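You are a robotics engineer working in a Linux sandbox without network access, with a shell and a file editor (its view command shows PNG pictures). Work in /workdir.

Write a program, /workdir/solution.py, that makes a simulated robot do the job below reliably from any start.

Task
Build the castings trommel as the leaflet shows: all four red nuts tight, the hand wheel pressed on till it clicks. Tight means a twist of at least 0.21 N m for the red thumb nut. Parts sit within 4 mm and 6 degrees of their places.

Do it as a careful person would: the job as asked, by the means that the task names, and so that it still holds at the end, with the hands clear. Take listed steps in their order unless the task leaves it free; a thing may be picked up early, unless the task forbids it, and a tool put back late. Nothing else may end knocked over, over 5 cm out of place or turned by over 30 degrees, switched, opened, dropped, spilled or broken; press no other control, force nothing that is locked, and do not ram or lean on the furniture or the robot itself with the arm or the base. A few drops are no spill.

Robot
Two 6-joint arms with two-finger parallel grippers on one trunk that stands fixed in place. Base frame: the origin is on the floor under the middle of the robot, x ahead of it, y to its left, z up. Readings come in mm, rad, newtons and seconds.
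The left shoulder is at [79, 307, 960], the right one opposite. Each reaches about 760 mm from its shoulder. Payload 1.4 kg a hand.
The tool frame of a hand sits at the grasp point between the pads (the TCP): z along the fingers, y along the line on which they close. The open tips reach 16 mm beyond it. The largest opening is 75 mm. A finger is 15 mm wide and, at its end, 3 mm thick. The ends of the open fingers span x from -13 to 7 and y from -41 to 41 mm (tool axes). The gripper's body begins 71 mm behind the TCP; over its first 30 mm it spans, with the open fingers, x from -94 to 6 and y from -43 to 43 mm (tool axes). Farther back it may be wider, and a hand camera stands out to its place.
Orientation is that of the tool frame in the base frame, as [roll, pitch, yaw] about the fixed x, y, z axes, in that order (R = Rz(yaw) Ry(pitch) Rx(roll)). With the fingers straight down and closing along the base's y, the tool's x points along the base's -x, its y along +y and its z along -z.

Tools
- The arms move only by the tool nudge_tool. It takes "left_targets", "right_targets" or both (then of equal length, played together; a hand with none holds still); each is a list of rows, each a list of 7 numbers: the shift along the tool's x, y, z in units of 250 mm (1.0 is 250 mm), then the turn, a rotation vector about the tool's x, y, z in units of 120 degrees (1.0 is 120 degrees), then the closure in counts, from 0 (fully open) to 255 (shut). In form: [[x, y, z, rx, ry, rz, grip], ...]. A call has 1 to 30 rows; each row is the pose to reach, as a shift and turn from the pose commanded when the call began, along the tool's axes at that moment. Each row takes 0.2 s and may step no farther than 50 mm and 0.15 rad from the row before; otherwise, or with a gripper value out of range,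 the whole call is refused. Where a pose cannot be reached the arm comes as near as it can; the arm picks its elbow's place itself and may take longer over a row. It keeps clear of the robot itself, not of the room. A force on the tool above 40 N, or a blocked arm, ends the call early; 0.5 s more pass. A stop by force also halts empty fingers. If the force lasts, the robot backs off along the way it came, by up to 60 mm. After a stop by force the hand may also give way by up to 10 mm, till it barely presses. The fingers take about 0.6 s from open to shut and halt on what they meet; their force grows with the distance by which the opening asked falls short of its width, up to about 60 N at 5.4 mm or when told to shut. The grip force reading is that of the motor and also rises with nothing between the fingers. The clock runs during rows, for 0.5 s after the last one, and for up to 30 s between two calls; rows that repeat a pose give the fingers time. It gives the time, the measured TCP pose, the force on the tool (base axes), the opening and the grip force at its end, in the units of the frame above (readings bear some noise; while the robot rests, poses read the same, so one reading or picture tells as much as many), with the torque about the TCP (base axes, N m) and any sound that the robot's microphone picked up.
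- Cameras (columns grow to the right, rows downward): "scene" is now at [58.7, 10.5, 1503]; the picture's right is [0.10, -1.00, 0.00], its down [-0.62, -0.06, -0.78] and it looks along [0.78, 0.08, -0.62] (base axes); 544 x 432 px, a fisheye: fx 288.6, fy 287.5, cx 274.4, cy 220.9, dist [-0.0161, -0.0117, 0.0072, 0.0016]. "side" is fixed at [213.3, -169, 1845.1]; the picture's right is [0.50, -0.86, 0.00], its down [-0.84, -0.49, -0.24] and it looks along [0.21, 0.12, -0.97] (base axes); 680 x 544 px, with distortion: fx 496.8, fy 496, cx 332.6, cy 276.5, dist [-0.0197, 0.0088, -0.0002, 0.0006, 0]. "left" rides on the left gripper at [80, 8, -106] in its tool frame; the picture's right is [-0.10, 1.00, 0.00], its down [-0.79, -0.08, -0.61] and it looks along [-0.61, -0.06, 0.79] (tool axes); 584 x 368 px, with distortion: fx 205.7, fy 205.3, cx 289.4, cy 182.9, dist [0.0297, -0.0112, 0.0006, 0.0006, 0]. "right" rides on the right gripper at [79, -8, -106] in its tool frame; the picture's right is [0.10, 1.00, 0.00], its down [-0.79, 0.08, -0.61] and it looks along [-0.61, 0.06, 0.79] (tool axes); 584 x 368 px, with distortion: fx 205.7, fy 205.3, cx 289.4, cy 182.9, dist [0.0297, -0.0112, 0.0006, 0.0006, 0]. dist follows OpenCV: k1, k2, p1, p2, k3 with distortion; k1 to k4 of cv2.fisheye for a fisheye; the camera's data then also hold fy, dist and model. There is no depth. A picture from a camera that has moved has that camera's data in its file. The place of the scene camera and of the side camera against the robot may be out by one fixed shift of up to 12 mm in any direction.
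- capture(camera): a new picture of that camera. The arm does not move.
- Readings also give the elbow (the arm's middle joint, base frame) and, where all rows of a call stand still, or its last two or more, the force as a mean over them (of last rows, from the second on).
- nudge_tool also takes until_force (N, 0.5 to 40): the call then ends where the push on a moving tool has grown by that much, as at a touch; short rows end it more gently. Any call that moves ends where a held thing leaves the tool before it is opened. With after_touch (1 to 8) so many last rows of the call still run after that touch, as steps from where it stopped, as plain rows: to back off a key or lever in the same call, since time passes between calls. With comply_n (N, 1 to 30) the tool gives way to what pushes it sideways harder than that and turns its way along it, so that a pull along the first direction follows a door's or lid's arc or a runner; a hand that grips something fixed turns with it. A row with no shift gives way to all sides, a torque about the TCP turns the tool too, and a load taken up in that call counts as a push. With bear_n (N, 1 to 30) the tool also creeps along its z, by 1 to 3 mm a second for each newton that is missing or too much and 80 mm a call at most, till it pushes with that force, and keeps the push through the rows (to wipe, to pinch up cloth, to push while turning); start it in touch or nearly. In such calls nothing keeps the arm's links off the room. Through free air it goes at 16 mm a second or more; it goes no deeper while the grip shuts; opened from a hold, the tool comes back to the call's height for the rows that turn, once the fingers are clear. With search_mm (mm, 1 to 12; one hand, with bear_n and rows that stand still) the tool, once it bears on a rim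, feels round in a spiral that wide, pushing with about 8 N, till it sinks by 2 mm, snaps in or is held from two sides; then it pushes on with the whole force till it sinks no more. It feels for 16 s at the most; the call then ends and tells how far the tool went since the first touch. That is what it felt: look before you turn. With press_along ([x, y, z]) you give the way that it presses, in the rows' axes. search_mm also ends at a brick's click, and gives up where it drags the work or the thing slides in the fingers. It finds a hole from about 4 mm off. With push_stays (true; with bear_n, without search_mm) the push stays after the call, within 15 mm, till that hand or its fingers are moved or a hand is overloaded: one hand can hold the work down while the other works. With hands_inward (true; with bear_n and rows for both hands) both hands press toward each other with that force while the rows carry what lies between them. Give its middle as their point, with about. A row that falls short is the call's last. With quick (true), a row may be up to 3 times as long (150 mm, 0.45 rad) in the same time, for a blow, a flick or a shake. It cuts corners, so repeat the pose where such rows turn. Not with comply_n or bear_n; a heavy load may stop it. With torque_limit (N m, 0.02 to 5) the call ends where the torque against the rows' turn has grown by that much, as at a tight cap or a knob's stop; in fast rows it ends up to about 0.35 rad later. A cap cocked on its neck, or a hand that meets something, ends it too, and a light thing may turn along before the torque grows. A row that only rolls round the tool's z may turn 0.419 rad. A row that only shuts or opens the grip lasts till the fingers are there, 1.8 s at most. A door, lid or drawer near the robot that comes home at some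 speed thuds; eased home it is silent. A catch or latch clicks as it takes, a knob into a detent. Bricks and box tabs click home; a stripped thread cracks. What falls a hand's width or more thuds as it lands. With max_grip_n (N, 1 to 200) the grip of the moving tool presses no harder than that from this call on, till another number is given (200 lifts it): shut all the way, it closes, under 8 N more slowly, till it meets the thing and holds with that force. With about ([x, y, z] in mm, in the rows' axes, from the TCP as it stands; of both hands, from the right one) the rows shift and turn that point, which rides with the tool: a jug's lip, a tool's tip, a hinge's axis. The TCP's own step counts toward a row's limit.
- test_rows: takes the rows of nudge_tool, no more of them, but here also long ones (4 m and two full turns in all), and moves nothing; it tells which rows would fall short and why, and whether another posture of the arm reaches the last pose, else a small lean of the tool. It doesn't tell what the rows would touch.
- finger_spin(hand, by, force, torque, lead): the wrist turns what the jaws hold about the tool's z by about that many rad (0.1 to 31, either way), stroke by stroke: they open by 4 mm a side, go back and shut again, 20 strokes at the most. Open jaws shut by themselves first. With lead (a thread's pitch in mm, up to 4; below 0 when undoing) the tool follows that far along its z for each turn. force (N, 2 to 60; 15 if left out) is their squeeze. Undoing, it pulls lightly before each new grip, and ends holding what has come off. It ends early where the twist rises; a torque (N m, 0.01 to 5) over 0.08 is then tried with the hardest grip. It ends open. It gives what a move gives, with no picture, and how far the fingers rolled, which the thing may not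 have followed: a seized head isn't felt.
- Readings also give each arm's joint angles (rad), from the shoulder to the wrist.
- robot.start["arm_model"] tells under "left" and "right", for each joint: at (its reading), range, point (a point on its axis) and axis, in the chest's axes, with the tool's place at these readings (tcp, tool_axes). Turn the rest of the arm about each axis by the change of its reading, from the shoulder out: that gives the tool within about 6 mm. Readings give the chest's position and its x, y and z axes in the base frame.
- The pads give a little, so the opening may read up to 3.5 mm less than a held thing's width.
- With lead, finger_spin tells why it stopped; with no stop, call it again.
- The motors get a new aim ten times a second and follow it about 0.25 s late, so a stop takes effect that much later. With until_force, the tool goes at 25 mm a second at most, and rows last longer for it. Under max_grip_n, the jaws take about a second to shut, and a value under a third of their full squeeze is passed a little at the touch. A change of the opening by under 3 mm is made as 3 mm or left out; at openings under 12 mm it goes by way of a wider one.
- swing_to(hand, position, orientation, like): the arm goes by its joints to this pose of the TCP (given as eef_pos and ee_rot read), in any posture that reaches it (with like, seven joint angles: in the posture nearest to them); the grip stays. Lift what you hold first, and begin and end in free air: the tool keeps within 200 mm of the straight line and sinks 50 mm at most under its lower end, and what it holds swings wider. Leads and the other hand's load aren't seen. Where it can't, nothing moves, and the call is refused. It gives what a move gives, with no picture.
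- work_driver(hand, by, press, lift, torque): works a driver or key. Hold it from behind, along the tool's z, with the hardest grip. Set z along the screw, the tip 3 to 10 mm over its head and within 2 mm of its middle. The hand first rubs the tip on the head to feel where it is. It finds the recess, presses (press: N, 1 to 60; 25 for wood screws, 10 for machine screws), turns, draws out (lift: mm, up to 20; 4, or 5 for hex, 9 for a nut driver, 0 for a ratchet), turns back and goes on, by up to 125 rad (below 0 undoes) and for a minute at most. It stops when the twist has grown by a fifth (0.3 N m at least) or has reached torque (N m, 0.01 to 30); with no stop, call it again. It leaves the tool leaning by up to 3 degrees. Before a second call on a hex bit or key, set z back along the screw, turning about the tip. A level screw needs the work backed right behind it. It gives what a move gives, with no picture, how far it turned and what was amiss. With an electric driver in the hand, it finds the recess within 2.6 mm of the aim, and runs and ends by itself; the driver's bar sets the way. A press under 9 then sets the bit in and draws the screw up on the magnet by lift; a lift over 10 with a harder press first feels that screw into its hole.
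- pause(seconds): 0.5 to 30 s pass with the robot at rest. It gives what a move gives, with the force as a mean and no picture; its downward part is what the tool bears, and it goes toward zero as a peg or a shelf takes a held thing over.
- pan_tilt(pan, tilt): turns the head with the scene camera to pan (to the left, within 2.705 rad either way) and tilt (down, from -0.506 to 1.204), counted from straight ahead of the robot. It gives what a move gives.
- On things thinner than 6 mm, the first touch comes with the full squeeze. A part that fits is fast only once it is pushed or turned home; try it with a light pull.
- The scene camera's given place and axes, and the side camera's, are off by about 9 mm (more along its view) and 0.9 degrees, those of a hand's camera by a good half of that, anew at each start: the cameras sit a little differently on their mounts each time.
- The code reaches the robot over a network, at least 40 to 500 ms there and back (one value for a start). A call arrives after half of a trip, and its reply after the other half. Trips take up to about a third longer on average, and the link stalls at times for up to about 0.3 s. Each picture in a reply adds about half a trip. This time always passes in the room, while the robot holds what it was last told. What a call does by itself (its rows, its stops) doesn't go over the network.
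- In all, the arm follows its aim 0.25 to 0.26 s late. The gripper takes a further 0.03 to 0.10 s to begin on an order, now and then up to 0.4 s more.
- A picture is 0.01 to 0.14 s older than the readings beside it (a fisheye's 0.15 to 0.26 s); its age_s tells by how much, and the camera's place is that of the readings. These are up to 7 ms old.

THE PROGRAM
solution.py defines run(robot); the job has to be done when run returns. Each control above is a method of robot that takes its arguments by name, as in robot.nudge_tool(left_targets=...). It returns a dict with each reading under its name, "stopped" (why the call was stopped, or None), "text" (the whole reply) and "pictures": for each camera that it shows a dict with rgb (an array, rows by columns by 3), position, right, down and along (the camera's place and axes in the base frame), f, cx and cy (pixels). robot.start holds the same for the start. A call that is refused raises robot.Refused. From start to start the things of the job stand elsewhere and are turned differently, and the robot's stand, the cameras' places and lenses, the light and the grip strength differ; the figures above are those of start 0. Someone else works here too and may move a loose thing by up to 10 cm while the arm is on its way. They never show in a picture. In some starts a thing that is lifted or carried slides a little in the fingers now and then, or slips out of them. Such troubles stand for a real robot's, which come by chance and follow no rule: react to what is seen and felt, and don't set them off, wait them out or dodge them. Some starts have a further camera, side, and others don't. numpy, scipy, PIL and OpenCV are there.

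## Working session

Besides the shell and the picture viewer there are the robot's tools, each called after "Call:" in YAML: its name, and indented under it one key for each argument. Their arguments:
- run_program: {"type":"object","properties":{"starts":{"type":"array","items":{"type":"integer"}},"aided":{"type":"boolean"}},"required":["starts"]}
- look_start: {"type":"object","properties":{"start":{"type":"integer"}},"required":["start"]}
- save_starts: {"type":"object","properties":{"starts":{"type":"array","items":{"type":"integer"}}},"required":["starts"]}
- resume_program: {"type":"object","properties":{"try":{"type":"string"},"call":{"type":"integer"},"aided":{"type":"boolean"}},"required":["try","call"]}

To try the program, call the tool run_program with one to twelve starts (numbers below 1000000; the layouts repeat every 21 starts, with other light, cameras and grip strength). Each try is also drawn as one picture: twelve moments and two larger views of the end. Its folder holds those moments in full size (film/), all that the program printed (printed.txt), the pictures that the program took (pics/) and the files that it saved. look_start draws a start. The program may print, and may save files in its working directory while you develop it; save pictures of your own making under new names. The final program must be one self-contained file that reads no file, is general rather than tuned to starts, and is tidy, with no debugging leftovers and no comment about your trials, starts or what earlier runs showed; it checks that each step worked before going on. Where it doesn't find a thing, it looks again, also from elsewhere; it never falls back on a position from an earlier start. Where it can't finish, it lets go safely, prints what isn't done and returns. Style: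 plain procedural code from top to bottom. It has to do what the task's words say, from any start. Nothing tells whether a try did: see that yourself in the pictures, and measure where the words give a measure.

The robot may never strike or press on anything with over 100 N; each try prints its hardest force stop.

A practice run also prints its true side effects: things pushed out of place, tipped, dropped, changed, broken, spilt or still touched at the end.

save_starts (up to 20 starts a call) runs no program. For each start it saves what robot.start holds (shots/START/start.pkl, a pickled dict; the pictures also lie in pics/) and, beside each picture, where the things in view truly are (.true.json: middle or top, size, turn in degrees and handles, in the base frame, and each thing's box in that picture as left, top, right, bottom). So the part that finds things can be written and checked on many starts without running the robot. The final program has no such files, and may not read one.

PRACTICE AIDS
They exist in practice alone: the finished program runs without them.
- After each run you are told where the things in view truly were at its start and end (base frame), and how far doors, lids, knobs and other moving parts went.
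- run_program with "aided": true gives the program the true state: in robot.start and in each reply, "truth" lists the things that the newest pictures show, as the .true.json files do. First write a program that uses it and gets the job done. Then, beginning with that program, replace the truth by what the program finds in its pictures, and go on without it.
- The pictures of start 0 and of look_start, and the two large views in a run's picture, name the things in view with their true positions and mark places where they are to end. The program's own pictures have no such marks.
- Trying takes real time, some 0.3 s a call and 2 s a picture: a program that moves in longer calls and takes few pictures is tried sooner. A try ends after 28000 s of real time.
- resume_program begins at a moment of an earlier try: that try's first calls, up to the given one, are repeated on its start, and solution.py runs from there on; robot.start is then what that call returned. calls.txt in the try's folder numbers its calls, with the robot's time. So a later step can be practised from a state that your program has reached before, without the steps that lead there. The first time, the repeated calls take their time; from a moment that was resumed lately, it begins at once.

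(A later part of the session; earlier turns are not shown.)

```bash
cd /workdir && cat src/i_look.py
```

```text
# ---------------------------------------------------------------- looking

KIT = ['drum', 'orange_pan', 'black_pan', 'wheel', 'brush'] + ['roller'] * 4 + ['nut'] * 4 + ['post'] * 2 + ['white_pan', 'hopper', 'stand', 'stand']
NUDGED = spread(2, 2, 1, 2, 2, 3)


def snapshot(camera):
    return dict(make_view(call('capture', camera=camera['name'])['pictures'][camera['name']]), camera=camera, T=camera['T'])


def look(camera, target=None):
    """Takes a picture and learns how the camera sits from the fingers and the landmarks, or the one by the target. Returns the view."""
    view, hand = snapshot(camera), camera['hand']
    if hand and not hand['holds'] and hand['width'] > 30 and hand['looks'] < 7:
        measure(view, hand['parts'][:2], 0.5, rough=3)
        hand['looks'] += 1
    marks = [thing for thing in things_of(*LANDMARKS) if in_picture(view, pixels(view, apply(thing['T'], skin_of(thing)))).mean() > 0.15
             and thing['found'] and not (hand and norm(centre_of(thing) - camera['T'][:3, 3]) > 560)]
    if marks and min(np.trace(doubt(thing, camera)[:3, :3]) for thing in marks) > 4 ** 2:
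        measure(view, marks, 0.25, rough=8)
    if target and ground_under(centre_of(target)) > TABLE + BOARD:
        marks = things_of('bed')
    for thing in marks[::-1]:
        measure(view, [thing], 0.3, rough=1.5 if thing['kind'] == 'bed' else 3)
    return view


def look_from_above(hand, bearing, reach, tilt=0.0, roll=0.0):
    q = plain_joints(hand, at(*hand['shoulder']) @ rz(bearing) @ at(reach, 0, 45) @ ry(PI - tilt) @ rz(roll))
    travel(hand, np.clip(q, LOWEST + 0.05, HIGHEST - 0.05), 75.0)
    keep_view(look(hand['camera']))


def survey(hand):
    """Looks at the bed and at the hand's own side of the table from several places."""
    side, to_bed = hand['side'], the('bed')['T'][:3, 3] - hand['shoulder']
    park(other_hand(hand))
    for place in ((np.arctan2(to_bed[1], to_bed[0]), 350), (0, 450, 0.26, 0.5 * side), (0.55 * side, 380, 0.1, -0.4 * side), (0.15 * side, 250)):
        look_from_above(hand, *place)


def fresh_clues():
    for view in WORLD['views']:
        view['T'] = the('bed')['T'] @ view['from_bed'] if view['camera']['hand'] else view['camera']['T']
    return [clues(view) for view in WORLD['views']]


def find_in_holder(thing):
    """Looks for a roller in the cradles, or a post on the pegs."""
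    holders = dict(roller=[the('left_board')['T'] @ at(*p, 29) @ ry(PI / 2) for p in CRADLES],
                   post=[the('right_board')['T'] @ at(*p, BOARD) for p in POST_PEGS])
    for T in holders.get(thing['kind'], []):
        if all(norm(other['T'][:3, 3] - T[:3, 3]) > 15 for other in known()):
            T, C, fit = examine(thing['shape'], T, spread(2, 2, 1, 2, 2, 2), WORLD['views'])
            if fit > 0.28:
                suppose(thing, T, C + spread(1, 1, 1, 1, 1, 1), the('bed'))
                return True
    return False


def wake_up(robot):
    """Starts with nothing known, lifts the arms out of the way and turns the head to the table."""
    WORLD.update(robot=robot, P=np.zeros((0, 0)), blocks=[], things=[], hands=[], views=[], sweep=[], clicks=0, setbacks=0)
    add_hands(robot.start)
    for kind in ['table', 'leaflet', *LANDMARKS] + KIT:
        add_thing(kind)
    for hand in WORLD['hands']:
        follow(hand, spaced(hand, [hand['q'], np.r_[hand['q'][0], PARKED[1:]], parking(hand)], 40))
    call('pan_tilt', pan=0.1, tilt=1.05)
    call('pause', seconds=0.5)
    WORLD['head'] = add_camera('scene', make_view(call('capture', camera='scene')['pictures']['scene'])['T'], spread(7, 7, 10, 0.6, 0.6, 0.6))


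def head_view():
    """Takes the arms out of the way and begins the kept views anew with one from the head."""
    for hand in WORLD['hands']:
        park(hand)
    WORLD['views'] = []
    keep_view(snapshot(WORLD['head']))
    return WORLD['views'][0]


def find_landmarks():
    """Finds the table, the bed, the boards and the leaflet from the head, and makes sure of them with the hands' cameras."""
    view, bed = head_view(), the('bed')
    for thing in WORLD['things']:
        thing['found'] = False
    find_table(view)
    measure(view, things_of('table'), 0.05, rough=8)
    seen = [clues(view)]
    if not (find(bed, seen, (table_front() + 250, 50, 0), (200, 400, PI), 0.1) or find(bed, seen, (500, 50, 0), (300, 600, PI), 0.06)):
        raise RuntimeError('the bed was not found')
    find_boards(seen)
    find(the('leaflet'), seen, (table_front() + 420, bed['T'][1, 3], 0), (120, 300, 0.3), 0.07)
    for thing in WORLD['things']:
        thing['found'] |= bool(thing['on'])
        if thing['found'] and thing['kind'] in LANDMARKS:
            measure(view, [thing], 0.25, rough=2)
    for least in (0.33, 0.28, 0.2):
        for hand in WORLD['hands'][::-1]:
            survey(hand)
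        all_clues = fresh_clues()
        tell_ends_apart()
        for board in things_of(*BOARDS):
            note('board', fit=100 * fit_at(board, board['T']))
            board['found'] = board['found'] and fit_at(board, board['T']) > least
        if all(board['found'] for board in things_of(*BOARDS)):
            return all_clues
        find_boards(fresh_clues())
    raise RuntimeError('the two boards were not found')


def search(thing, all_clues, reaches, least=0.16):
    """Searches ever farther round the place where the thing was last seen, or round its board. Tells whether it was found."""
    board = the('left_board' if thing['kind'] in ('drum', 'hopper', 'stand', 'roller') else 'right_board')
    if not thing['T'][:3, 3].any():
        thing['T'] = thing['local'] = at(40) @ board['T']
        reaches = reaches[-1:]
    return find_in_holder(thing) or any(find(thing, all_clues, centre_of(thing) * [1, 1, 0], (reach, reach, PI), least) for reach in reaches)


def take_stock():
    """Finds the bed and all the parts."""
    all_clues = find_landmarks()
    for thing in things_of(*dict.fromkeys(KIT)):
        if not thing['found']:
            search(thing, all_clues, (55, 280))


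def find_again(thing):
    """Searches new pictures for a thing that is not where it was: from above its last place, then from all round."""
    thing['found'], last = False, centre_of(thing)
    near, far = sorted(WORLD['hands'], key=lambda hand: norm(last - hand['shoulder']))
    x, y, _ = last - near['shoulder']
    measure(head_view(), things_of('bed'), 0.25, rough=2)
    for roll in RANDOM.uniform((-0.8, 0.2), (-0.2, 0.8)):
        look_from_above(near, np.arctan2(y, x), np.clip(np.hypot(x, y) - 70, 230, 450), np.hypot(x, y) / 2500, roll)
    for hand, reaches, least in ((None, [115], 0.18), (near, [115, 300], 0.16), (far, [115, 300, 600], 0.12)):
        if hand:
            survey(hand)
        if search(thing, fresh_clues(), reaches, least):
            return
    raise RuntimeError('the ' + thing['kind'] + ' was not found')


def onlooker(hand, point, axis, unlike):
    """Takes a free hand to where its camera sees this point, from another side of the axis than unlike. Tells whether it got there."""
    other, count = other_hand(hand), 2500
    bearing, tilt, roll, u, v, distance = RANDOM.uniform((-PI, 0, -PI, -0.7, -0.65, 150), (PI, 1.5, PI, 0.7, -0.2, 330), (count, 6)).T
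    tools = rz(bearing) @ ry(PI - tilt) @ rz(roll)
    sights = ((tools @ hand['camera']['local'])[:, :3, :3] @ unit(np.c_[u, v, np.ones(count)])[..., None])[..., 0]
    eyes = point - distance[:, None] * sights
    q = joints_for(hand, shifted(tools, eyes - (tools @ hand['camera']['local'])[:, :3, 3]))
    alike = unit(np.cross(sights, axis)) @ unit(np.cross(point - unlike['T'][:3, 3], axis))
    costs = distance / 100 + 1.5 * alike ** 2 + 3 * (sights @ axis + 0.45 * axis[2]) ** 2 + np.where(joint_room(q) > 0.1, 0, np.inf)
    balls, things = balls_of(other, other['q'][None], other['width'])[0], known() + [ROOM]
    screens = [thing for thing in obstacles() if norm(centre_of(thing) - point) > 10]
    for k in np.argsort(costs)[:min(400, np.isfinite(costs).sum())]:
        line = eyes[k] + np.arange(0, distance[k] - 25, 5)[:, None] * sights[k]
        if (gaps(line, 0.0, screens).min() > 6 and (norm(line[:, None] - balls) - RADII).min() > 6
                and clearance(hand, q[k][None], 50.0, things)[0] > 28):
            try:
                travel(hand, q[k], 50.0)
            except RuntimeError:
                break
            return True
    return False


def sight(hand, thing, loose=NUDGED, least=0.33):
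    """Measures a thing that is not held with the hand's camera. Tells whether it is there."""
    thing['found'] = True
    there = measure(look(hand['camera'], thing), [thing], least, loose)['good']
    thing['found'] = there or bool(thing['on']) or thing['kind'] in LANDMARKS
    return there


def inspect(thing):
    """Takes a close look at a thing from a new side. Tells whether it is there."""
    for hand in sorted(WORLD['hands'], key=lambda hand: norm(hand['T'][:3, 3] - centre_of(thing))):
        thing['found'] = True
        park(other_hand(hand))
        if onlooker(hand, centre_of(thing), Z, hand['camera']) and sight(hand, thing, 2 * NUDGED):
            return True
    thing['found'] = bool(thing['on'])
    return False


def mind_tall_things():
    """Checks from the head that the tall loose things, which an arm could knock over, still stand where they did."""
    tall = [thing for thing in things_of('drum', 'hopper') if not thing['on']]
    view = tall and snapshot(WORLD['head'])
    balls = np.concatenate([balls_of(hand, hand['q'][None], hand['width']) for hand in WORLD['hands']])
    for thing in tall:
        centre = centre_of(thing)
        hidden = (norm(np.cross(balls - centre, unit(view['T'][:3, 3] - centre))) - RADII).min() < 25
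        score = match(view, [thing], known(), centre, doubt(thing, WORLD['head']) + NUDGED, 1, 200)['score']
        note('tall', kind=thing['kind'], hidden=hidden, score=score)
        if not thing['found'] or (score < 0.28 and not hidden and is_tall(thing)):
            find_again(thing)


def mind_landmarks():
    """Checks from the head that the bed and the boards lie where they did, and takes stock anew if not."""
    view = head_view()
    if not all(thing['found'] and measure(view, [thing], 0.25, rough=3)['good'] for thing in things_of(*LANDMARKS)):
        take_stock()
```

```bash
cd /workdir && cat src/j_act.py src/l_job.py
```

```text
# ---------------------------------------------------------------- taking and setting

PADS = 9 * Z
# A roller is between its cheeks well before its axle, this high over its place, meets their slots.
AXLE_ENTRY = 11.5


def in_fingers(thing, hand, slide, turn):
    """The covariance of a held thing that may slide and turn between the pads."""
    A = recentre(apply(hand['T'], PADS), centre_of(thing))
    return A @ turned(spread(slide, min(0.4 * slide, 0.5), slide, min(turn, 1.0), turn, min(turn, 1.0)), hand['T']) @ A.T


def take_hold(thing, hand, G):
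    """The fingers have shut on the thing, which squares it to their pads."""
    free = np.array([1, 0, 1, 0, 1, 0])
    A = recentre(apply(hand['T'], PADS), centre_of(thing)) @ np.kron(np.eye(2), hand['T'][:3, :3])
    T = hand['T'] @ twist(free * twist_of(inv(hand['T']) @ thing['T'] @ G, PADS), PADS) @ inv(G)
    suppose(thing, T, in_fingers(thing, hand, 1.0, 1.2), thing, hand, A * free @ inv(A))
    hand.update(holds=thing, grip=hand['width'])


def reach_for(hand, thing, grasp, opening):
    """Puts the open fingers round the thing, with the tool at this pose in the thing's frame."""
    tool = thing['T'] @ grasp
    travel(hand, joints_for(hand, shifted(tool, way_back(tool))), opening)
    for leeway in (1, 1.2, 1.5):
        if not sight(hand, thing, least=0.31 - 0.035 * WORLD['setbacks']):
            raise RuntimeError('the ' + thing['kind'] + ' is not where it was')
        level_out(thing)
        tool = thing['T'] @ grasp
        approach(hand, tool, way_back(tool, 20), 20)
        approach(hand, tool, way_back(tool, 20))
        note('at grasp', miss=(inv(tool) @ hand['T'])[:3, 3])
        if (np.abs(inv(tool) @ hand['T'])[:3, 3] < leeway * np.array([4.5, 3.5, 4])).all():
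            return
        glide(hand, shifted(hand['T'], way_back(tool)))
    raise RuntimeError('the fingers do not get round the ' + thing['kind'])


def pick_up(thing, plan):
    hand = plan['hand']
    park(other_hand(hand))
    reach_for(hand, thing, plan['tool'], plan['opening'])
    set_fingers(hand, SHUT, max_grip_n=200)
    note('shut', width=hand['width'], due=plan['width'])
    if abs(hand['width'] + 1 - plan['width']) < 4:
        take_hold(thing, hand, plan['G'])
        skin, start = apply(thing['T'], skin_of(thing)), hand['T']
        lift = next((h for h in (40, 70, 100) if gaps(skin + h * Z, 0.0, things_of(*LANDMARKS)).min() > 4), 140)
        glide(hand, shifted(start, lift * Z), 8)
        note('lifted', short=lift - (hand['T'] - start)[2, 3])
        if (hand['T'] - start)[2, 3] > lift - 20:
            return
        glide(hand, start, 8)
    open_up(hand)
    thing['found'] = False
    raise RuntimeError('the fingers did not lift the ' + thing['kind'])


def open_up(hand):
    """Eases the arm, opens the fingers as far as there is room and draws them back."""
    thing, hand['holds'] = hand['holds'], None
    openings = np.minimum(hand['width'] + np.array([15, 12, 9, 7]), 75)
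    room = clearance(hand, np.array([hand['q']] * 4), openings, obstacles(), alone=True)
    rows = rows_to(hand['aim'], [between(hand['aim'], plain_pose(hand, hand['q']), share) for share in (0.35, 0.6, 0.72, 0.72, 0.72, 0.72)])
    opening = openings[np.minimum(room, min(room.max() - 0.3, 3)).argmax()]
    if thing:
        suppose(thing, thing['T'], spread(1, 1, 1.5, 1.5, 1.5, 1.5), thing)
    play([(hand, rows, np.r_[np.full(len(rows) - 3, hand['opening']), np.full(3, opening)])])
    clear = shifted(hand['T'], way_back(hand['T']))
    if not glide(hand, clear):
        glide(hand, clear)


def watch(thing, view):
    """Tells from the view of the hand that holds it whether the thing has slid in the fingers, or swung down."""
    hand, scene = thing['hand'], [other for other in scene_of(view['camera']) if other is not thing]
    pivot, options = hand['T'] @ at(*PADS), []
    for swing, slide, turn in [(0, 0.2, 0.3)] + [(a, 3.5, 8) for a in np.arange(-4, 5) * 16 * DEG]:
        trial = dict(thing, T=pivot @ ry(swing) @ inv(pivot) @ thing['T'])
        if abs(swing) < 20 * DEG or centre_of(trial)[2] < centre_of(thing)[2] - 4:
            fit = match(view, [trial], scene + [trial], centre_of(trial), doubt(thing, view['camera']) + in_fingers(trial, hand, slide, turn), 2, 200)
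            T = twist(fit['d'], fit['centre']) @ trial['T']
            nearer = np.ptp(norm(np.array([pivot, T @ inv(thing['T']) @ pivot])[:, :3, 3] - view['T'][:3, 3]))
            unlikely = 0.07 * (slide > 1) + 0.15 * min(norm(logr(T @ inv(thing['T']))), 0.5) + 0.02 * max(nearer - 2.5, 0)
            options.append((fit['score'] - unlikely, T))
    best = max(options, key=lambda option: option[0])
    note('watch', s=np.array([o[0] for o in options]) * 100, moved=twist_of(inv(hand['T']) @ best[1] @ inv(thing['T']) @ hand['T'], PADS) / [1, 1, 1, DEG, DEG, DEG], slid=best is not options[0])
    slid = best is not options[0] and best[0] > 0.24
    if slid:
        suppose(thing, best[1], in_fingers(thing, hand, 1.5, 2.5), hand, hand)
    return slid


def tool_at(thing, goal, height):
    """The pose of the tool that holds the thing this high over its place."""
    return goal['base']['T'] @ at(z=height) @ goal['place'] @ inv(thing['local'])


def offset_of(thing, goal):
    return (inv(goal['base']['T']) @ thing['T'] - goal['place'])[:3, 3]


def like_places(thing, goal):
    return goal['place'] @ (spins(24) if thing['kind'] == 'nut' else ALIKE[thing['kind']])


def axis_of(goal):
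    return goal['base']['T'][:3, 2]


def misfit(thing, goal):
    """How far the thing is from its place: the shift of its middle and its turn."""
    places = goal['base']['T'] @ like_places(thing, goal)
    nearest = places[(places[:, :3, :3] * thing['T'][:3, :3]).sum((1, 2)).argmax()]
    turn = angle(nearest[:3, 2], thing['T'][:3, 2]) if thing['kind'] in ROUND else norm(logr(thing['T'] @ inv(nearest)))
    return centre_of(thing) - apply(nearest, thing['shape']['centre']), turn


def bring_over(thing, goal):
    """Carries the held thing to a little over its place. Returns the goal, turned as the grasp suits it."""
    hand, height = thing['hand'], goal['entry'] + 22
    for _ in range(3):
        places, grasp = like_places(thing, goal), dict(G=inv(thing['local']), width=hand['width'])
        costs = sum(np.minimum(place_costs(hand, thing, goal['base']['T'] @ at(z=slack) @ places, axis_of(goal) * (height - slack), [grasp]), 100)
                    for slack in (0, 3))
        if costs.min() >= 200:
            break
        goal = dict(goal, place=places[costs.argmin()])
        travel(hand, joints_for(hand, tool_at(thing, goal, height)))
        view = look(hand['camera'], goal['base'])
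        watch(thing, view)
        measure(view, [thing], 0.3)
        if misfit(thing, goal)[1] < 10 * DEG:
            return goal
    raise RuntimeError('the ' + thing['kind'] + ' has swung too far in the fingers')


def rub(hand, tool, axis, length, width, force, turn=0.0, count=27):
    """Presses against the axis and rubs to and fro about this tool pose, in strokes along the way that the arm gives most."""
    J = np.cross(axis, jacobian(hand, hand['q'])[:3].T)
    across, k = np.linalg.eigh(J.T / STIFFNESS @ J)[1][:, -1] * RANDOM.choice([1, -1]), np.arange(count) + 1
    shifts = np.outer(length * np.sin(k * PI / 3), np.cross(axis, across)) + np.outer(np.linspace(-width, width, count), across)
    poses = [twist(np.r_[shift, axis * turn * np.sin(n * PI / 4.5)], tool[:3, 3]) @ tool for n, shift in zip(k, shifts)]
    follow(hand, leading(hand, poses + [tool, shifted(tool, -0.5 * axis)], -force * axis))


def look_on(thing, goal, elsewhere=False):
    """Measures the held thing against its place with the camera of the other hand, if that is free."""
    hand, base = thing['hand'], goal['base']
    helper, height = other_hand(hand), apply(goal['place'], thing['shape']['corners'])[:, 2].min() + goal['entry'] + 3
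    if helper['opening'] == SHUT:
        return
    if elsewhere or is_parked(helper):
        point = apply(base['T'], np.r_[goal['place'][:2, 3], height])
        onlooker(helper, point, axis_of(goal), (hand if is_parked(helper) else helper)['camera'])
    if not is_parked(helper):
        view = look(helper['camera'], base)
        if base['on']:
            measure(view, [base], 0.3, NUDGED / 4)
        near, far = in_fingers(thing, hand, 1.0, 1.5), spread(5, 5, 4, 3, 3, 3)
        scores = [match(view, [thing], scene_of(helper['camera']), centre_of(thing), doubt(thing, helper['camera']) + C)['score'] for C in (near, far)]
        note('look on', s=np.array(scores) * 100)
        measure(view, [thing], 0.3, far if scores[1] > scores[0] + 0.15 else near)


def is_in(thing, goal, height):
    offset = offset_of(thing, goal)
    return offset[2] < height and norm(offset[:2]) < (height + 2 if thing['kind'] in PANS else 8)


def seat(thing, goal):
    """Lowers the held thing the rest of the way, and shakes it down where it sticks. Tells whether it could be lowered."""
    hand, axis = thing['hand'], axis_of(goal)
    if other_hand(hand)['opening'] != SHUT:
        park(other_hand(hand))
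    glide(hand, tool_at(thing, goal, 0), 7, -2 * axis)
    note('down', off=offset_of(thing, goal))
    if thing['kind'] in ('nut', 'hopper') and not is_in(thing, goal, 0.4 * goal['entry']):
        return False
    for force in (3, 4, 7):
        height = offset_of(thing, goal)[2]
        if height > 0.3 + 0.4 * force:
            rub(hand, tool_at(thing, goal, min(height / 2, 3)), axis, 2 + force, force / 2, force, 3 * DEG, 18)
            note('shaken', off=offset_of(thing, goal))
    return True


def enter(thing, goal):
    """Sets the held thing onto its stud or into its socket: by sight, then by trying round about and rubbing on the rim."""
    hand, kind, axis, entry = thing['hand'], thing['kind'], axis_of(goal), goal['entry']
    hidden, lowest = kind in ('nut', 'post', 'hopper'), (AXLE_ENTRY if kind == 'roller' else entry) - 1.5
    for attempt in range(11):
        approach(hand, tool_at(thing, goal, entry - 1.5), 12 * axis, 7.5)
        view = look(hand['camera'], goal['base'])
        if watch(thing, view):
            measure(view, [thing], 0.3)
        if attempt or hidden:
            look_on(thing, goal, elsewhere=attempt + hidden in (2, 5, 8))
        note('hover', off=offset_of(thing, goal) - entry * Z, attempt=attempt)
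        aside = (attempt > 1) * (1 + 0.2 * attempt) * (goal['base']['T'] @ rz(2.4 * attempt))[:3, 0]
        if not approach(hand, shifted(tool_at(thing, goal, lowest), aside), (entry + 9.5 - lowest) * axis, stride=5, force=-2.5 * axis):
            break
        note('peck', off=offset_of(thing, goal) - entry * Z)
        # A pan droops in the fingers and can be let go safely, so it is trusted more with each attempt.
        height, inside = offset_of(thing, goal)[2], max(lowest - 2.5, 2.5) + attempt * (kind in PANS)
        if height > inside:
            size = 1.5 if attempt or hidden else 1.0
            rub(hand, tool_at(thing, goal, height), axis, 4.5 * size, 2 * size, 2.5, 3 * DEG * (kind in PANS))
            note('rub', off=offset_of(thing, goal) - entry * Z)
        if is_in(thing, goal, inside) and seat(thing, goal) and is_in(thing, goal, inside):
            return
    raise RuntimeError('the ' + kind + ' does not go in')


def set_down(thing, spot):
    """Sets the held thing down on a free spot."""
    hand, table = thing['hand'], the('table')
    goal = bring_over(thing, dict(base=table, place=inv(table['T']) @ spot, entry=9))
    approach(hand, tool_at(thing, goal, -1), 25 * Z, stride=6, force=-2 * Z)
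    open_up(hand)
    if spot[2, 2] < 0.99 or not sight(hand, thing):
        find_again(thing)


def set_aside(thing):
    plan = plan_transfer(thing, np.full((2, len(GRASPS[thing['kind']])), np.inf))
    if not plan:
        thing['found'] = False
        raise RuntimeError('no hand can take the ' + thing['kind'] + ' out of the way')
    pick_up(thing, plan)
    set_down(thing, plan['spot'])


def fetch(thing, goal):
    """Takes the thing in a grasp with which it can go to its place, by way of a free spot if need be."""
    for _ in range(5):
        if not thing['found']:
            find_again(thing)
        goals, lift = goal['base']['T'] @ at(z=1) @ like_places(thing, goal), axis_of(goal) * (goal['entry'] + 22)
        plan = plan_transfer(thing, np.array([place_costs(hand, thing, goals, lift, GRASPS[thing['kind']]).min(0) for hand in WORLD['hands']]))
        if not plan:
            set_aside(blocker_of(thing))
            continue
        pick_up(thing, plan)
        if plan['spot'] is None:
            return
        set_down(thing, plan['spot'])
    raise RuntimeError('the ' + thing['kind'] + ' could not be brought within reach')


def in_place(thing, goal):
    shift, turn = misfit(thing, goal)
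    note('misfit ' + thing['kind'], found=thing['found'], shift=shift @ the('bed')['T'][:3, :3], turn=turn / DEG)
    if thing['kind'] == 'brush':
        # Its bristles blur the measure. The rods guide it, and the height of its nuts is checked later.
        shift, turn = shift / 2, turn / 2
    return norm(shift) < (3.3 if thing['kind'] in PANS else 4.2) and shift[2] < 2.4 and turn < 3 * DEG + 1.2 / thing['shape']['radius']


def check_place(hand, thing, goal):
    if not (sight(hand, thing) and in_place(thing, goal) or any(inspect(thing) and in_place(thing, goal) for _ in range(2))):
        raise RuntimeError('the ' + thing['kind'] + ' does not sit in its place')


def mount(thing, goal):
    """Takes the thing to its place and checks that it sits there."""
    fetch(thing, goal)
    hand, goal = thing['hand'], bring_over(thing, goal)
    enter(thing, goal)
    open_up(hand)
    check_place(hand, thing, goal)
    suppose(thing, thing['T'], np.zeros((6, 6)), thing, goal['base'])


# ---------------------------------------------------------------- the job

# The leaflet's steps: what is done, to which part, its place on the bed (the wheel's on the drum), and from what height it goes on.
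STEPS = ([(mount, 'stand', at(*p, 14), 28.5) for p in STUDS] + [(screw_on, 'nut', at(*p, 26), 9) for p in STUDS]
         + [(mount, 'roller', at(x, y, 58.7) @ ry(PI / 2), 26) for x in (85, -85) for y in (42, -42)]
         + [(mount, kind, at(x, 0, 14), 5) for kind, x in (('black_pan', -33.9), ('orange_pan', 33.9), ('white_pan', 126.2))]
         + [(mount, 'post', at(*p, 14), 126) for p in RODS] + [(mount, 'brush', at(0, 67.2, 108), 32)]
         + [(screw_on, 'nut', at(*p, 124), 9) for p in RODS]
         + [(mount, 'drum', DRUM_PLACE, 5), (mount, 'hopper', at(-124.8, 0, 14), 24), (press_on, 'wheel', at(z=192), 12)])


def clear_hands():
    """Lets go of whatever the hands hold, a loose thing on a free spot, and takes them out of the way."""
    hands = WORLD['hands']
    ease([hand for hand in hands if hand['opening'] == SHUT] or hands)
    for hand in hands:
        if not hand['holds'] and clearance(hand, hand['q'][None], hand['width'], obstacles(), alone=True)[0] < 8:
            open_up(hand)
    for hand in sorted(hands, key=lambda hand: bool(hand['holds'])):
        if hand['holds']:
            set_down(hand['holds'], handiest_spot(hand, hand['holds'], inv(hand['holds']['local']), hand['width']))
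        park(hand)


def persist(action, *arguments, tries=5):
    """Does a step, and begins it anew with clear hands if it goes wrong. Tells whether it worked."""
    for attempt in range(tries):
        WORLD['setbacks'] = attempt
        try:
            if attempt:
                clear_hands()
                mind_landmarks()
            action(*arguments)
            return True
        except (RuntimeError, WORLD['robot'].Refused) as trouble:
            print('Trouble:', trouble)
    return False


def do_step(action, thing, goal):
    loosen(the('bed'), spread(0.7, 0.7, 0.05, 0.02, 0.02, 0.25))
    mind_tall_things()
    action(thing, goal)


def build():
    """Goes through the leaflet. Returns the kinds of the parts that are not in place."""
    if not (persist(take_stock) and persist(place_bed)):
        return [kind for _, kind, _, _ in STEPS]
    for number, (action, kind, place, entry) in enumerate(STEPS):
        goal = dict(base=the('drum' if kind == 'wheel' else 'bed'), place=place, entry=entry)
        thing = min((thing for thing in things_of(kind) if not thing['on']),
                    key=lambda thing: (not thing['found'], kind == 'nut' and thing['T'][2, 2] < 0.9, norm(offset_of(thing, goal))))
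        if not persist(do_step, action, thing, goal):
            return [kind for _, kind, _, _ in STEPS[number:]]
        print('In place:', kind)
    return []


def run(robot):
    wake_up(robot)
    undone = build()
    persist(clear_hands)
    print('Not done: ' + ', '.join(undone) if undone else 'The trommel is built.')
```

```bash
cd /workdir && cat src/k_work.py; cat tmp/fv.py; cat dev/x5.py; cat build.sh devb.sh final.py
```

```text
# ---------------------------------------------------------------- the bed

FEET = np.array([(x, y, 0) for x in (-140, 140) for y in (-80, 80)])
HANDLES = np.array([(x, y, 34) for x, y in STUDS])
STUD_GRASPS = (spins(24)[:, None] @ [grasp['G'] for grasp in pinches([DOWN], 7, 12, flips=[0], most=10)]).reshape(-1, 4, 4)


def plan_drag(beds):
    """The best grasps for the two hands on the two studs while the bed goes through these poses, and their cost."""
    bed, choices, big = the('bed'), [], RADII > 9
    for hand, handle in zip(WORLD['hands'], HANDLES):
        tools = at(*apply(beds, handle).T)[:, None] @ STUD_GRASPS
        costs = np.max([tool_costs(hand, row, 22.0, 5 * Z, obstacles(bed) + [dict(bed, T=T), ROOM]) for row, T in zip(tools, beds)], 0)
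        costs += 4 * np.maximum(0.45 - joint_room(joints_for(hand, tools)), 0).max(0)
        best = np.argsort(costs)[:40]
        ends = tools[[0, -1]][:, best]
        balls = [balls_of(hand, joints_for(hand, row), 22.0)[:, big] for row in np.r_[tools[:, best], shifted(ends, way_back(ends))]]
        choices.append((costs[best], tools[0, best], np.float32(balls)))
    (left_costs, left_tools, left_balls), (right_costs, right_tools, right_balls) = choices
    gap = np.min([(norm(a[:, None, :, None] - b[None, :, None]) - RADII[big] - RADII[big, None]).min((2, 3))
                  for a, b in zip(left_balls, right_balls)], 0)
    costs = left_costs[:, None] + right_costs + np.where(gap > 12, 0.003 * np.maximum(55 - gap, 0) ** 2, np.inf)
    i, k = np.unravel_index(costs.argmin(), costs.shape)
    note('drag option', cost=costs[i, k], gap=gap[i, k], tilts=np.array([angle(T[:3, 2], -Z) for T in (left_tools[i], right_tools[k])]) / DEG)
    return costs[i, k], [inv(bed['T']) @ left_tools[i], inv(bed['T']) @ right_tools[k]]


def drag_bed(goal):
    """Slides the bed by its two studs, bearing part of its weight, as far toward the goal as one hold allows."""
    bed, hands = the('bed'), WORLD['hands']
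    for share in (1, 0.55, 0.3):
        end = between(bed['T'], goal, share)
        cost, grasps = plan_drag(np.array([between(bed['T'], end, s) for s in np.linspace(0, 1, 6)]))
        if cost < 4:
            break
    if cost == np.inf:
        raise RuntimeError('the hands cannot both reach the bed')
    for hand, grasp in sorted(zip(hands, grasps), key=lambda pair: -(bed['T'] @ pair[1])[0, 3]):
        reach_for(hand, bed, grasp, 22.0)
        set_fingers(hand, SHUT, max_grip_n=200)
        if hand['width'] < 2:
            raise RuntimeError('the fingers missed a stud of the bed')
    start, tools, pull = bed['T'], [hand['T'] for hand in hands], 5.0
    first = apply(start, HANDLES)
    now = start
    for _ in range(40):
        way = norm(apply(end, HANDLES) - apply(now, HANDLES)).max()
        if way < 6:
            break
        ahead = between(now, end, min(15 / way, 1))
        slide, step = unit(apply(ahead, FEET) - apply(now, FEET)), apply(ahead, HANDLES) - apply(now, HANDLES)
        moment, arms = np.cross(FEET @ now[:3, :3].T, slide).mean(0), HANDLES * X @ ahead[:3, :3].T
        forces = pull / 2 * (slide.mean(0) + np.cross(moment, arms) / norm(arms[0]) ** 2) * [1, 1, 0]
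        forces += min(0.8 * pull, 7) * Z
        together(hands, [leading(hand, [shifted(tool, by)], force)[0]
                         for hand, tool, by, force in zip(hands, tools, apply(ahead, HANDLES) - first, forces)])
        if min(hand['width'] for hand in hands) < 2:
            break
        studs = np.array([apply(hand['T'] @ inv(tool), point) for hand, tool, point in zip(hands, tools, first)])
        missing = ((apply(ahead, HANDLES) - studs) * step).sum() / np.sqrt(2 * (step ** 2).sum())
        pull = np.clip(pull + 0.08 * missing, 3, 20)
        now = at(*studs.mean(0)[:2], start[2, 3]) @ rz(np.arctan2(*(studs[1] - studs[0])[1::-1]))
        note('drag', now=np.r_[now[:2, 3], yaw_of(now) / DEG], pull=pull, F=norm(forces), z=studs[:, 2] - first[:, 2], w=np.array([h['width'] for h in hands]))
    ease(hands)
    suppose(bed, now, spread(6, 6, 0.3, 0.1, 0.1, 4), bed)
    for board in things_of(*BOARDS):
        board['found'] = False
    for hand in hands:
        measure(snapshot(hand['camera']), [bed], 0.3, rough=2)
    for board in things_of(*BOARDS):
        loosen(board, spread(10, 10, 0.1, 0.05, 0.05, 3))
    for hand in hands:
        open_up(hand)
    note('dragged', bed=np.r_[bed['T'][:2, 3], yaw_of(bed['T']) / DEG], end=np.r_[end[:2, 3], yaw_of(end) / DEG])


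def askew():
    return abs(wrap(yaw_of(the('bed')['T']) + PI / 2))


def place_bed():
    """Turns the bed to face the robot and draws it within easy reach, once the parts in its way are set aside."""
    bed, front, WORLD['sweep'] = the('bed'), table_front(), []
    y, near = np.mean([board['T'][1, 3] for board in things_of(*BOARDS)]), np.clip(front + 110, 410, 430)
    if askew() < 12 * DEG and bed['T'][0, 3] < near + 48:
        return
    mind_tall_things()
    stages = [at(near, y, bed['T'][2, 3]) @ rz(-PI / 2)]
    if askew() > 25 * DEG:
        stages.insert(0, at(max(min(bed['T'][0, 3], front + 175) - near, 0)) @ stages[0])
    WORLD['sweep'] = [between(A, B, s) for A, B in zip([bed['T']] + stages, stages) for s in np.linspace(0, 1, 15)]
    for thing in sorted(loose_parts(), key=lambda thing: -centre_of(thing)[2]):
        skin = apply(thing['T'], skin_of(thing))
        if under_bed(skin, 10).any() and ground_under(skin).min() == TABLE:
            set_aside(thing)
    for hand in WORLD['hands']:
        park(hand)
    for stage, most in zip(stages, (40, 25)[-len(stages):]):
        for _ in range(4):
            if norm(apply(stage, HANDLES) - apply(bed['T'], HANDLES)).max() > most:
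                drag_bed(stage)
    WORLD['sweep'] = []
    take_stock()
    if askew() > 12 * DEG or bed['T'][0, 3] > near + 48:
        raise RuntimeError('the bed has not come within easy reach')


# ---------------------------------------------------------------- the nuts

THREAD, PITCH = 7.5, 1.25
RUNNING_GRIP = 25.0
# The twist that a tight nut must show: the 0.21 N m asked for, the joints' friction in the reading, and a margin.
TIGHT = 0.95
SEATED = 0.38


def plan_strokes(nut, seat):
    """The hand, the angle of the longest clear stroke, and the tool's pose at its middle in the frame of the nut's seat."""
    grasps, options = np.array([grasp['G'] for grasp in NUT_GRASPS]), []
    poses = at(z=1) @ spins(48)[:, None] @ grasps
    for hand in WORLD['hands']:
        costs = tool_costs(hand, seat @ poses, 39.0, 8 * Z, obstacles(nut) + [ROOM], poses.size)
        handy = (1 - 1.3 * (grasps[:, 0, 2] ** 2 + grasps[:, 1, 2] ** 2)) / (1 + whim(costs.shape) + whim(1))
        for count in range(5, 26):
            worst, sweep = costs[(np.arange(48)[:, None] + np.arange(count)) % 48].max(1), (count - 1) * PI / 24
            worth = count * handy / (1 + 0.6 * worst) * ((count < 8) | (worst < 0.35))
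            first, k = np.unravel_index(worth.argmax(), worth.shape)
            options.append((worth.max(), hand, sweep, rz(sweep / 2) @ poses[first, k]))
    worth, hand, sweep, grasp = max(options, key=lambda option: option[0])
    note('plan strokes', hand=hand['name'], cost=sweep / DEG, k=int(round(angle(grasp[:3, 2], -Z) / DEG)), spot=False, closing=np.arctan2(grasp[1, 1], grasp[0, 1]) / DEG)
    if worth == 0:
        raise RuntimeError('there is no room to turn a nut')
    return hand, sweep, grasp


def stroke(hand, seat, grasp, first, last, grip):
    """Opens the fingers, takes them to the first angle about the nut, shuts them and turns the nut on to the last."""
    now = yaw_of(inv(seat) @ hand['T'] @ inv(grasp))
    back, forth = (np.linspace(a, b, int(abs(b - a) / 0.33) + 2)[1:] for a, b in ((now, first), (first, last)))
    poses = plain_pose(hand, aimed(hand, leading(hand, seat @ rz(np.r_[back, forth]) @ grasp, -Z)))
    legs = [rows_to(hand['aim'], [plain_pose(hand, hand['q'])], turn=0.42)]
    for leg in (poses[:len(back)], poses[[len(back) - 1]], poses[len(back) - 1:]):
        legs.append(rows_to(legs[-1][-1], leg, turn=0.42))
    done = play([(hand, sum(legs, []), np.repeat([hand['opening'], 38, 38, SHUT], [len(leg) for leg in legs]))], quick=True, max_grip_n=grip)
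    miss = (inv(seat) @ hand['T'] - rz(last) @ grasp)[:3, 3]
    note('stroke', by=(first - last) / DEG, M=hand['torque'][2], w=hand['width'], miss=miss)
    if not (done and 23 < hand['width'] < 32 and miss[2] < 7 and norm(miss) < 15):
        raise RuntimeError('the fingers have lost their hold on a nut')


def run_down(hand, seat, grasp, sweep, height, doubtful):
    """Runs the nut down from this height with a grip that slips before it can harm the thread, in short strokes over the doubtful end."""
    twists = [0.0]
    while height > 0 and not (twists[-1] > SEATED and (height < doubtful or twists[-2] > SEATED)):
        turn = sweep if height - sweep * PITCH / (2 * PI) > doubtful else min(sweep, PI / 4)
        stroke(hand, seat, grasp, turn / 2, -turn / 2, RUNNING_GRIP)
        height -= turn * PITCH / (2 * PI)
        twists.append(hand['torque'][2])
    note('run down', left=height)


def tighten(hand, seat, grasp, sweep):
    """Turns the nut on in small steps with the hardest grip, till it is tight or the stroke ends. Returns the greatest twist."""
    stroke(hand, seat, grasp, sweep / 2, sweep / 2, 200)
    tool, turn, twists = inv(seat) @ hand['T'], 0.0, [0.0]
    while turn < sweep and twists[-1] < TIGHT:
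        turn += np.clip((TIGHT + 0.3 - twists[-1]) / 8, 0.05, 0.12)
        if not follow(hand, leading(hand, [seat @ rz(-turn) @ tool])):
            raise RuntimeError('the arm was stopped at a nut')
        twists.append(hand['torque'][2])
    note('snug', w=hand['width'], r=np.rint(100 * np.array(twists[1:])).astype(int))
    ease([hand])
    return max(twists)


def nut_height(hand, nut, goal, guess):
    """Measures how high the nut is over its seat."""
    bed = goal['base']
    T = bed['T'] @ goal['place'] @ at(z=guess) @ rz(yaw_of(inv(bed['T']) @ hand['T'] @ ACROSS))
    suppose(nut, T, spread(0.4, 0.4, 2.5, 0.7, 0.7, 15), bed, bed)
    seen = measure(look(hand['camera'], bed), [nut], 0.3)['good']
    note('nut height first', h=offset_of(nut, goal)[2], seen=seen)
    if not (seen and offset_of(nut, goal)[2] < guess + 2) and not inspect(nut) and not seen:
        suppose(nut, nut['T'], NUDGED, GROUND)
        nut['found'] = False
        raise RuntimeError('a nut has come off')
    note('nut height', h=offset_of(nut, goal)[2])
    return offset_of(nut, goal)[2]


def screw_on(nut, goal):
    """Sets the nut on its thread, runs it down and tightens it."""
    bed, fresh = goal['base'], not nut['on']
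    if fresh:
        mount(nut, dict(goal, place=goal['place'] @ at(z=THREAD)))
    hand, sweep, grasp = plan_strokes(nut, bed['T'] @ goal['place'])
    park(other_hand(hand))
    tool = bed['T'] @ goal['place'] @ grasp
    if not fresh:
        travel(hand, joints_for(hand, shifted(tool, way_back(tool))), 44.0)
    height = THREAD if fresh else nut_height(hand, nut, goal, THREAD / 2)
    reach_for(hand, bed, goal['place'] @ grasp, 44.0)
    seat, turn, twists, tight = bed['T'] @ goal['place'], min(sweep, PI / 2), [], False
    run_down(hand, seat, grasp, sweep, *((height + 0.3, 0.9 * PITCH) if fresh else (height + 1.5, 3.0)))
    while len(twists) * turn < 4.4 * PI and not tight:
        twists.append(tighten(hand, seat, grasp, turn))
        tight = twists[-1] >= TIGHT or sum(twist > 0.7 * TIGHT for twist in twists) > 3
    open_up(hand)
    if not tight or nut_height(hand, nut, goal, 0) > 2.5:
        raise RuntimeError('a nut is not tight on its seat')
    print(f'The nut is tight: the wrist reads {max(twists):.2f} N m.')


# ---------------------------------------------------------------- the hand wheel

DRUM_PLACE = at(-90, 0, 115.8) @ ry(PI / 2)


def hold_drum(hand, drum):
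    """Takes the drum by the top of its ring at the feed end and holds it down on the rollers."""
    costs, tools = pick_costs(hand, drum, drum['T'], [dict(grasp, G=at(z=-85) @ grasp['G']) for grasp in RING_GRASPS])
    if costs.min() == np.inf:
        raise RuntimeError('the drum cannot be held')
    reach_for(hand, drum, inv(drum['T']) @ tools.reshape(-1, 4, 4)[(costs - 0.5 * tools[..., 2, 3]).argmin()], 28.0)
    set_fingers(hand, SHUT, max_grip_n=200)
    if not 5 < hand['width'] < 13:
        raise RuntimeError('the fingers missed the drum')
    tool = hand['T']
    together([hand], leading(hand, [shifted(tool, -Z)], -6 * Z), 0.02)
    return tool


def centre_drum(hand, tool):
    """Slides the drum, which the hand holds by its ring, to the middle of its play between the flanges."""
    bed, push = the('bed'), 0.0
    for _ in range(8):
        look(hand['camera'], bed)
        miss = STUDS[0][0] - apply(inv(bed['T']) @ hand['T'], PADS)[0]
        note('centre', miss=miss)
        if abs(miss) < 1.0:
            break
        push = np.clip(push + 0.3 * miss, -4, 4) * (push * miss >= 0)
        along = bed['T'][:3, 0]
        glide(hand, shifted(tool, (miss + (hand['T'] - tool)[:3, 3] @ along) * along), 2, push * along)


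def squeeze(wheel, goal, ring, force):
    """Pushes the wheel onto the shaft, or pulls it, while the other hand holds against it. Returns the wheel's height over its place."""
    hand, axis, height = wheel['hand'], axis_of(goal), max(offset_of(wheel, goal)[2], 0)
    helper = other_hand(hand)
    together([hand, helper], [leading(hand, [tool_at(wheel, goal, height - np.sign(force))], -force * axis)[0],
                              leading(helper, [shifted(ring, -Z)], 0.9 * force * axis - (5 + 0.3 * abs(force)) * Z)[0]], 0.02)
    note('press', F=force, off=offset_of(wheel, goal), tilt=misfit(wheel, goal)[1] / DEG, helper=(helper['T'] - ring)[:3, 3], w=helper['width'])
    return offset_of(wheel, goal)[2]


def press_on(wheel, goal):
    """Presses the wheel onto the shaft till it clicks, tries it with a light pull, and sets the drum right again."""
    drum = goal['base']
    if not wheel['on']:
        fetch(wheel, goal)
        hand, goal = wheel['hand'], bring_over(wheel, goal)
        helper, clicks = other_hand(hand), WORLD['clicks']
        approach(hand, tool_at(wheel, goal, goal['entry']), 12 * axis_of(goal), 8)
        look_on(wheel, goal)
        ring = hold_drum(helper, drum)
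        enter(wheel, goal)
        for force in range(6, 37, 3):
            if squeeze(wheel, goal, ring, force) > 16 - force > 0 or WORLD['clicks'] > clicks:
                break
        ease([hand, helper])
        fast = all(squeeze(wheel, goal, ring, -pull) < 4 + 0.6 * pull for pull in ([5] if WORLD['clicks'] > clicks else [5, 10]))
        ease([hand, helper])
        if not fast:
            glide(hand, tool_at(wheel, goal, goal['entry'] + 12), 4)
            raise RuntimeError('the wheel is not fast on the shaft')
        print('The wheel holds against a pull;', 'it clicked.' if WORLD['clicks'] > clicks else 'no click was heard.')
        open_up(hand)
        suppose(wheel, drum['T'] @ goal['place'], NUDGED / 4, drum, drum)
    else:
        helper = WORLD['hands'][0]
        ring = hold_drum(helper, drum)
    centre_drum(helper, ring)
    open_up(helper)
    check_place(helper, drum, dict(base=the('bed'), place=DRUM_PLACE))
exec(open('/workdir/tmp/calls.py').read())
np.set_printoptions(precision=1,suppress=True,linewidth=200)
def restore(run,n):
    """WORLD as after picture n, with the views since the last scene picture"""
    d='/workdir/runs/'+run; load_cp(d,n); f=open(d+'/snaps.pkl','rb'); P=[]
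    while 1:
        try: p=pickle.load(f)
        except EOFError: break
        if p['n']>n: break
        if 'png' in p: P=[p] if p['name']=='scene' else P+[p]
    WORLD['head']=[b for b in WORLD['blocks'] if b.get('name')=='scene'][0]
    for p in P:
        for h,(T,w,q,e) in zip(WORLD['hands'],p['hands']): h.update(q=q,width=w,errors=e,holds=None)
        refresh()
        cam=WORLD['head'] if p['name']=='scene' else WORLD['hands'][p['name']=='right']['camera']; cam['T']=p['cam']
        keep_view(dict(make_view(dict(p['pic'],rgb=cv2.imdecode(p['png'],1))),camera=cam,T=p['cam']))
    return P
def experiment(robot): full_run(robot)
#!/bin/bash
cd /workdir; cat src/[a-z]_*.py dev/harness.py "$@" > solution.py; python3 -m py_compile solution.py && wc -l solution.py
#!/bin/bash
cd /workdir; cat src/[a-z]_*.py dev/harness.py dev/x5.py > tmp/dev_sol.py; python3 -m py_compile tmp/dev_sol.py
# builds the tidy solution.py from src
import glob, re, ast
s = ''.join(open(f).read() for f in sorted(glob.glob('/workdir/src/[a-z]_*.py')))
s = ''.join(l for l in s.splitlines(True) if not re.match(r"\s*(note\(|thing\['results'\]|thing\['red'\])", l))
s = re.sub(r'\n{4,}', '\n\n\n', s)
s = re.sub(r'([^\n])\n\n?(# -----)', r'\1\n\n\n\2', s)
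ast.parse(s)
open('/workdir/solution.py', 'w').write(s.rstrip('\n') + '\n')
print(len(s.splitlines()), 'lines')
```

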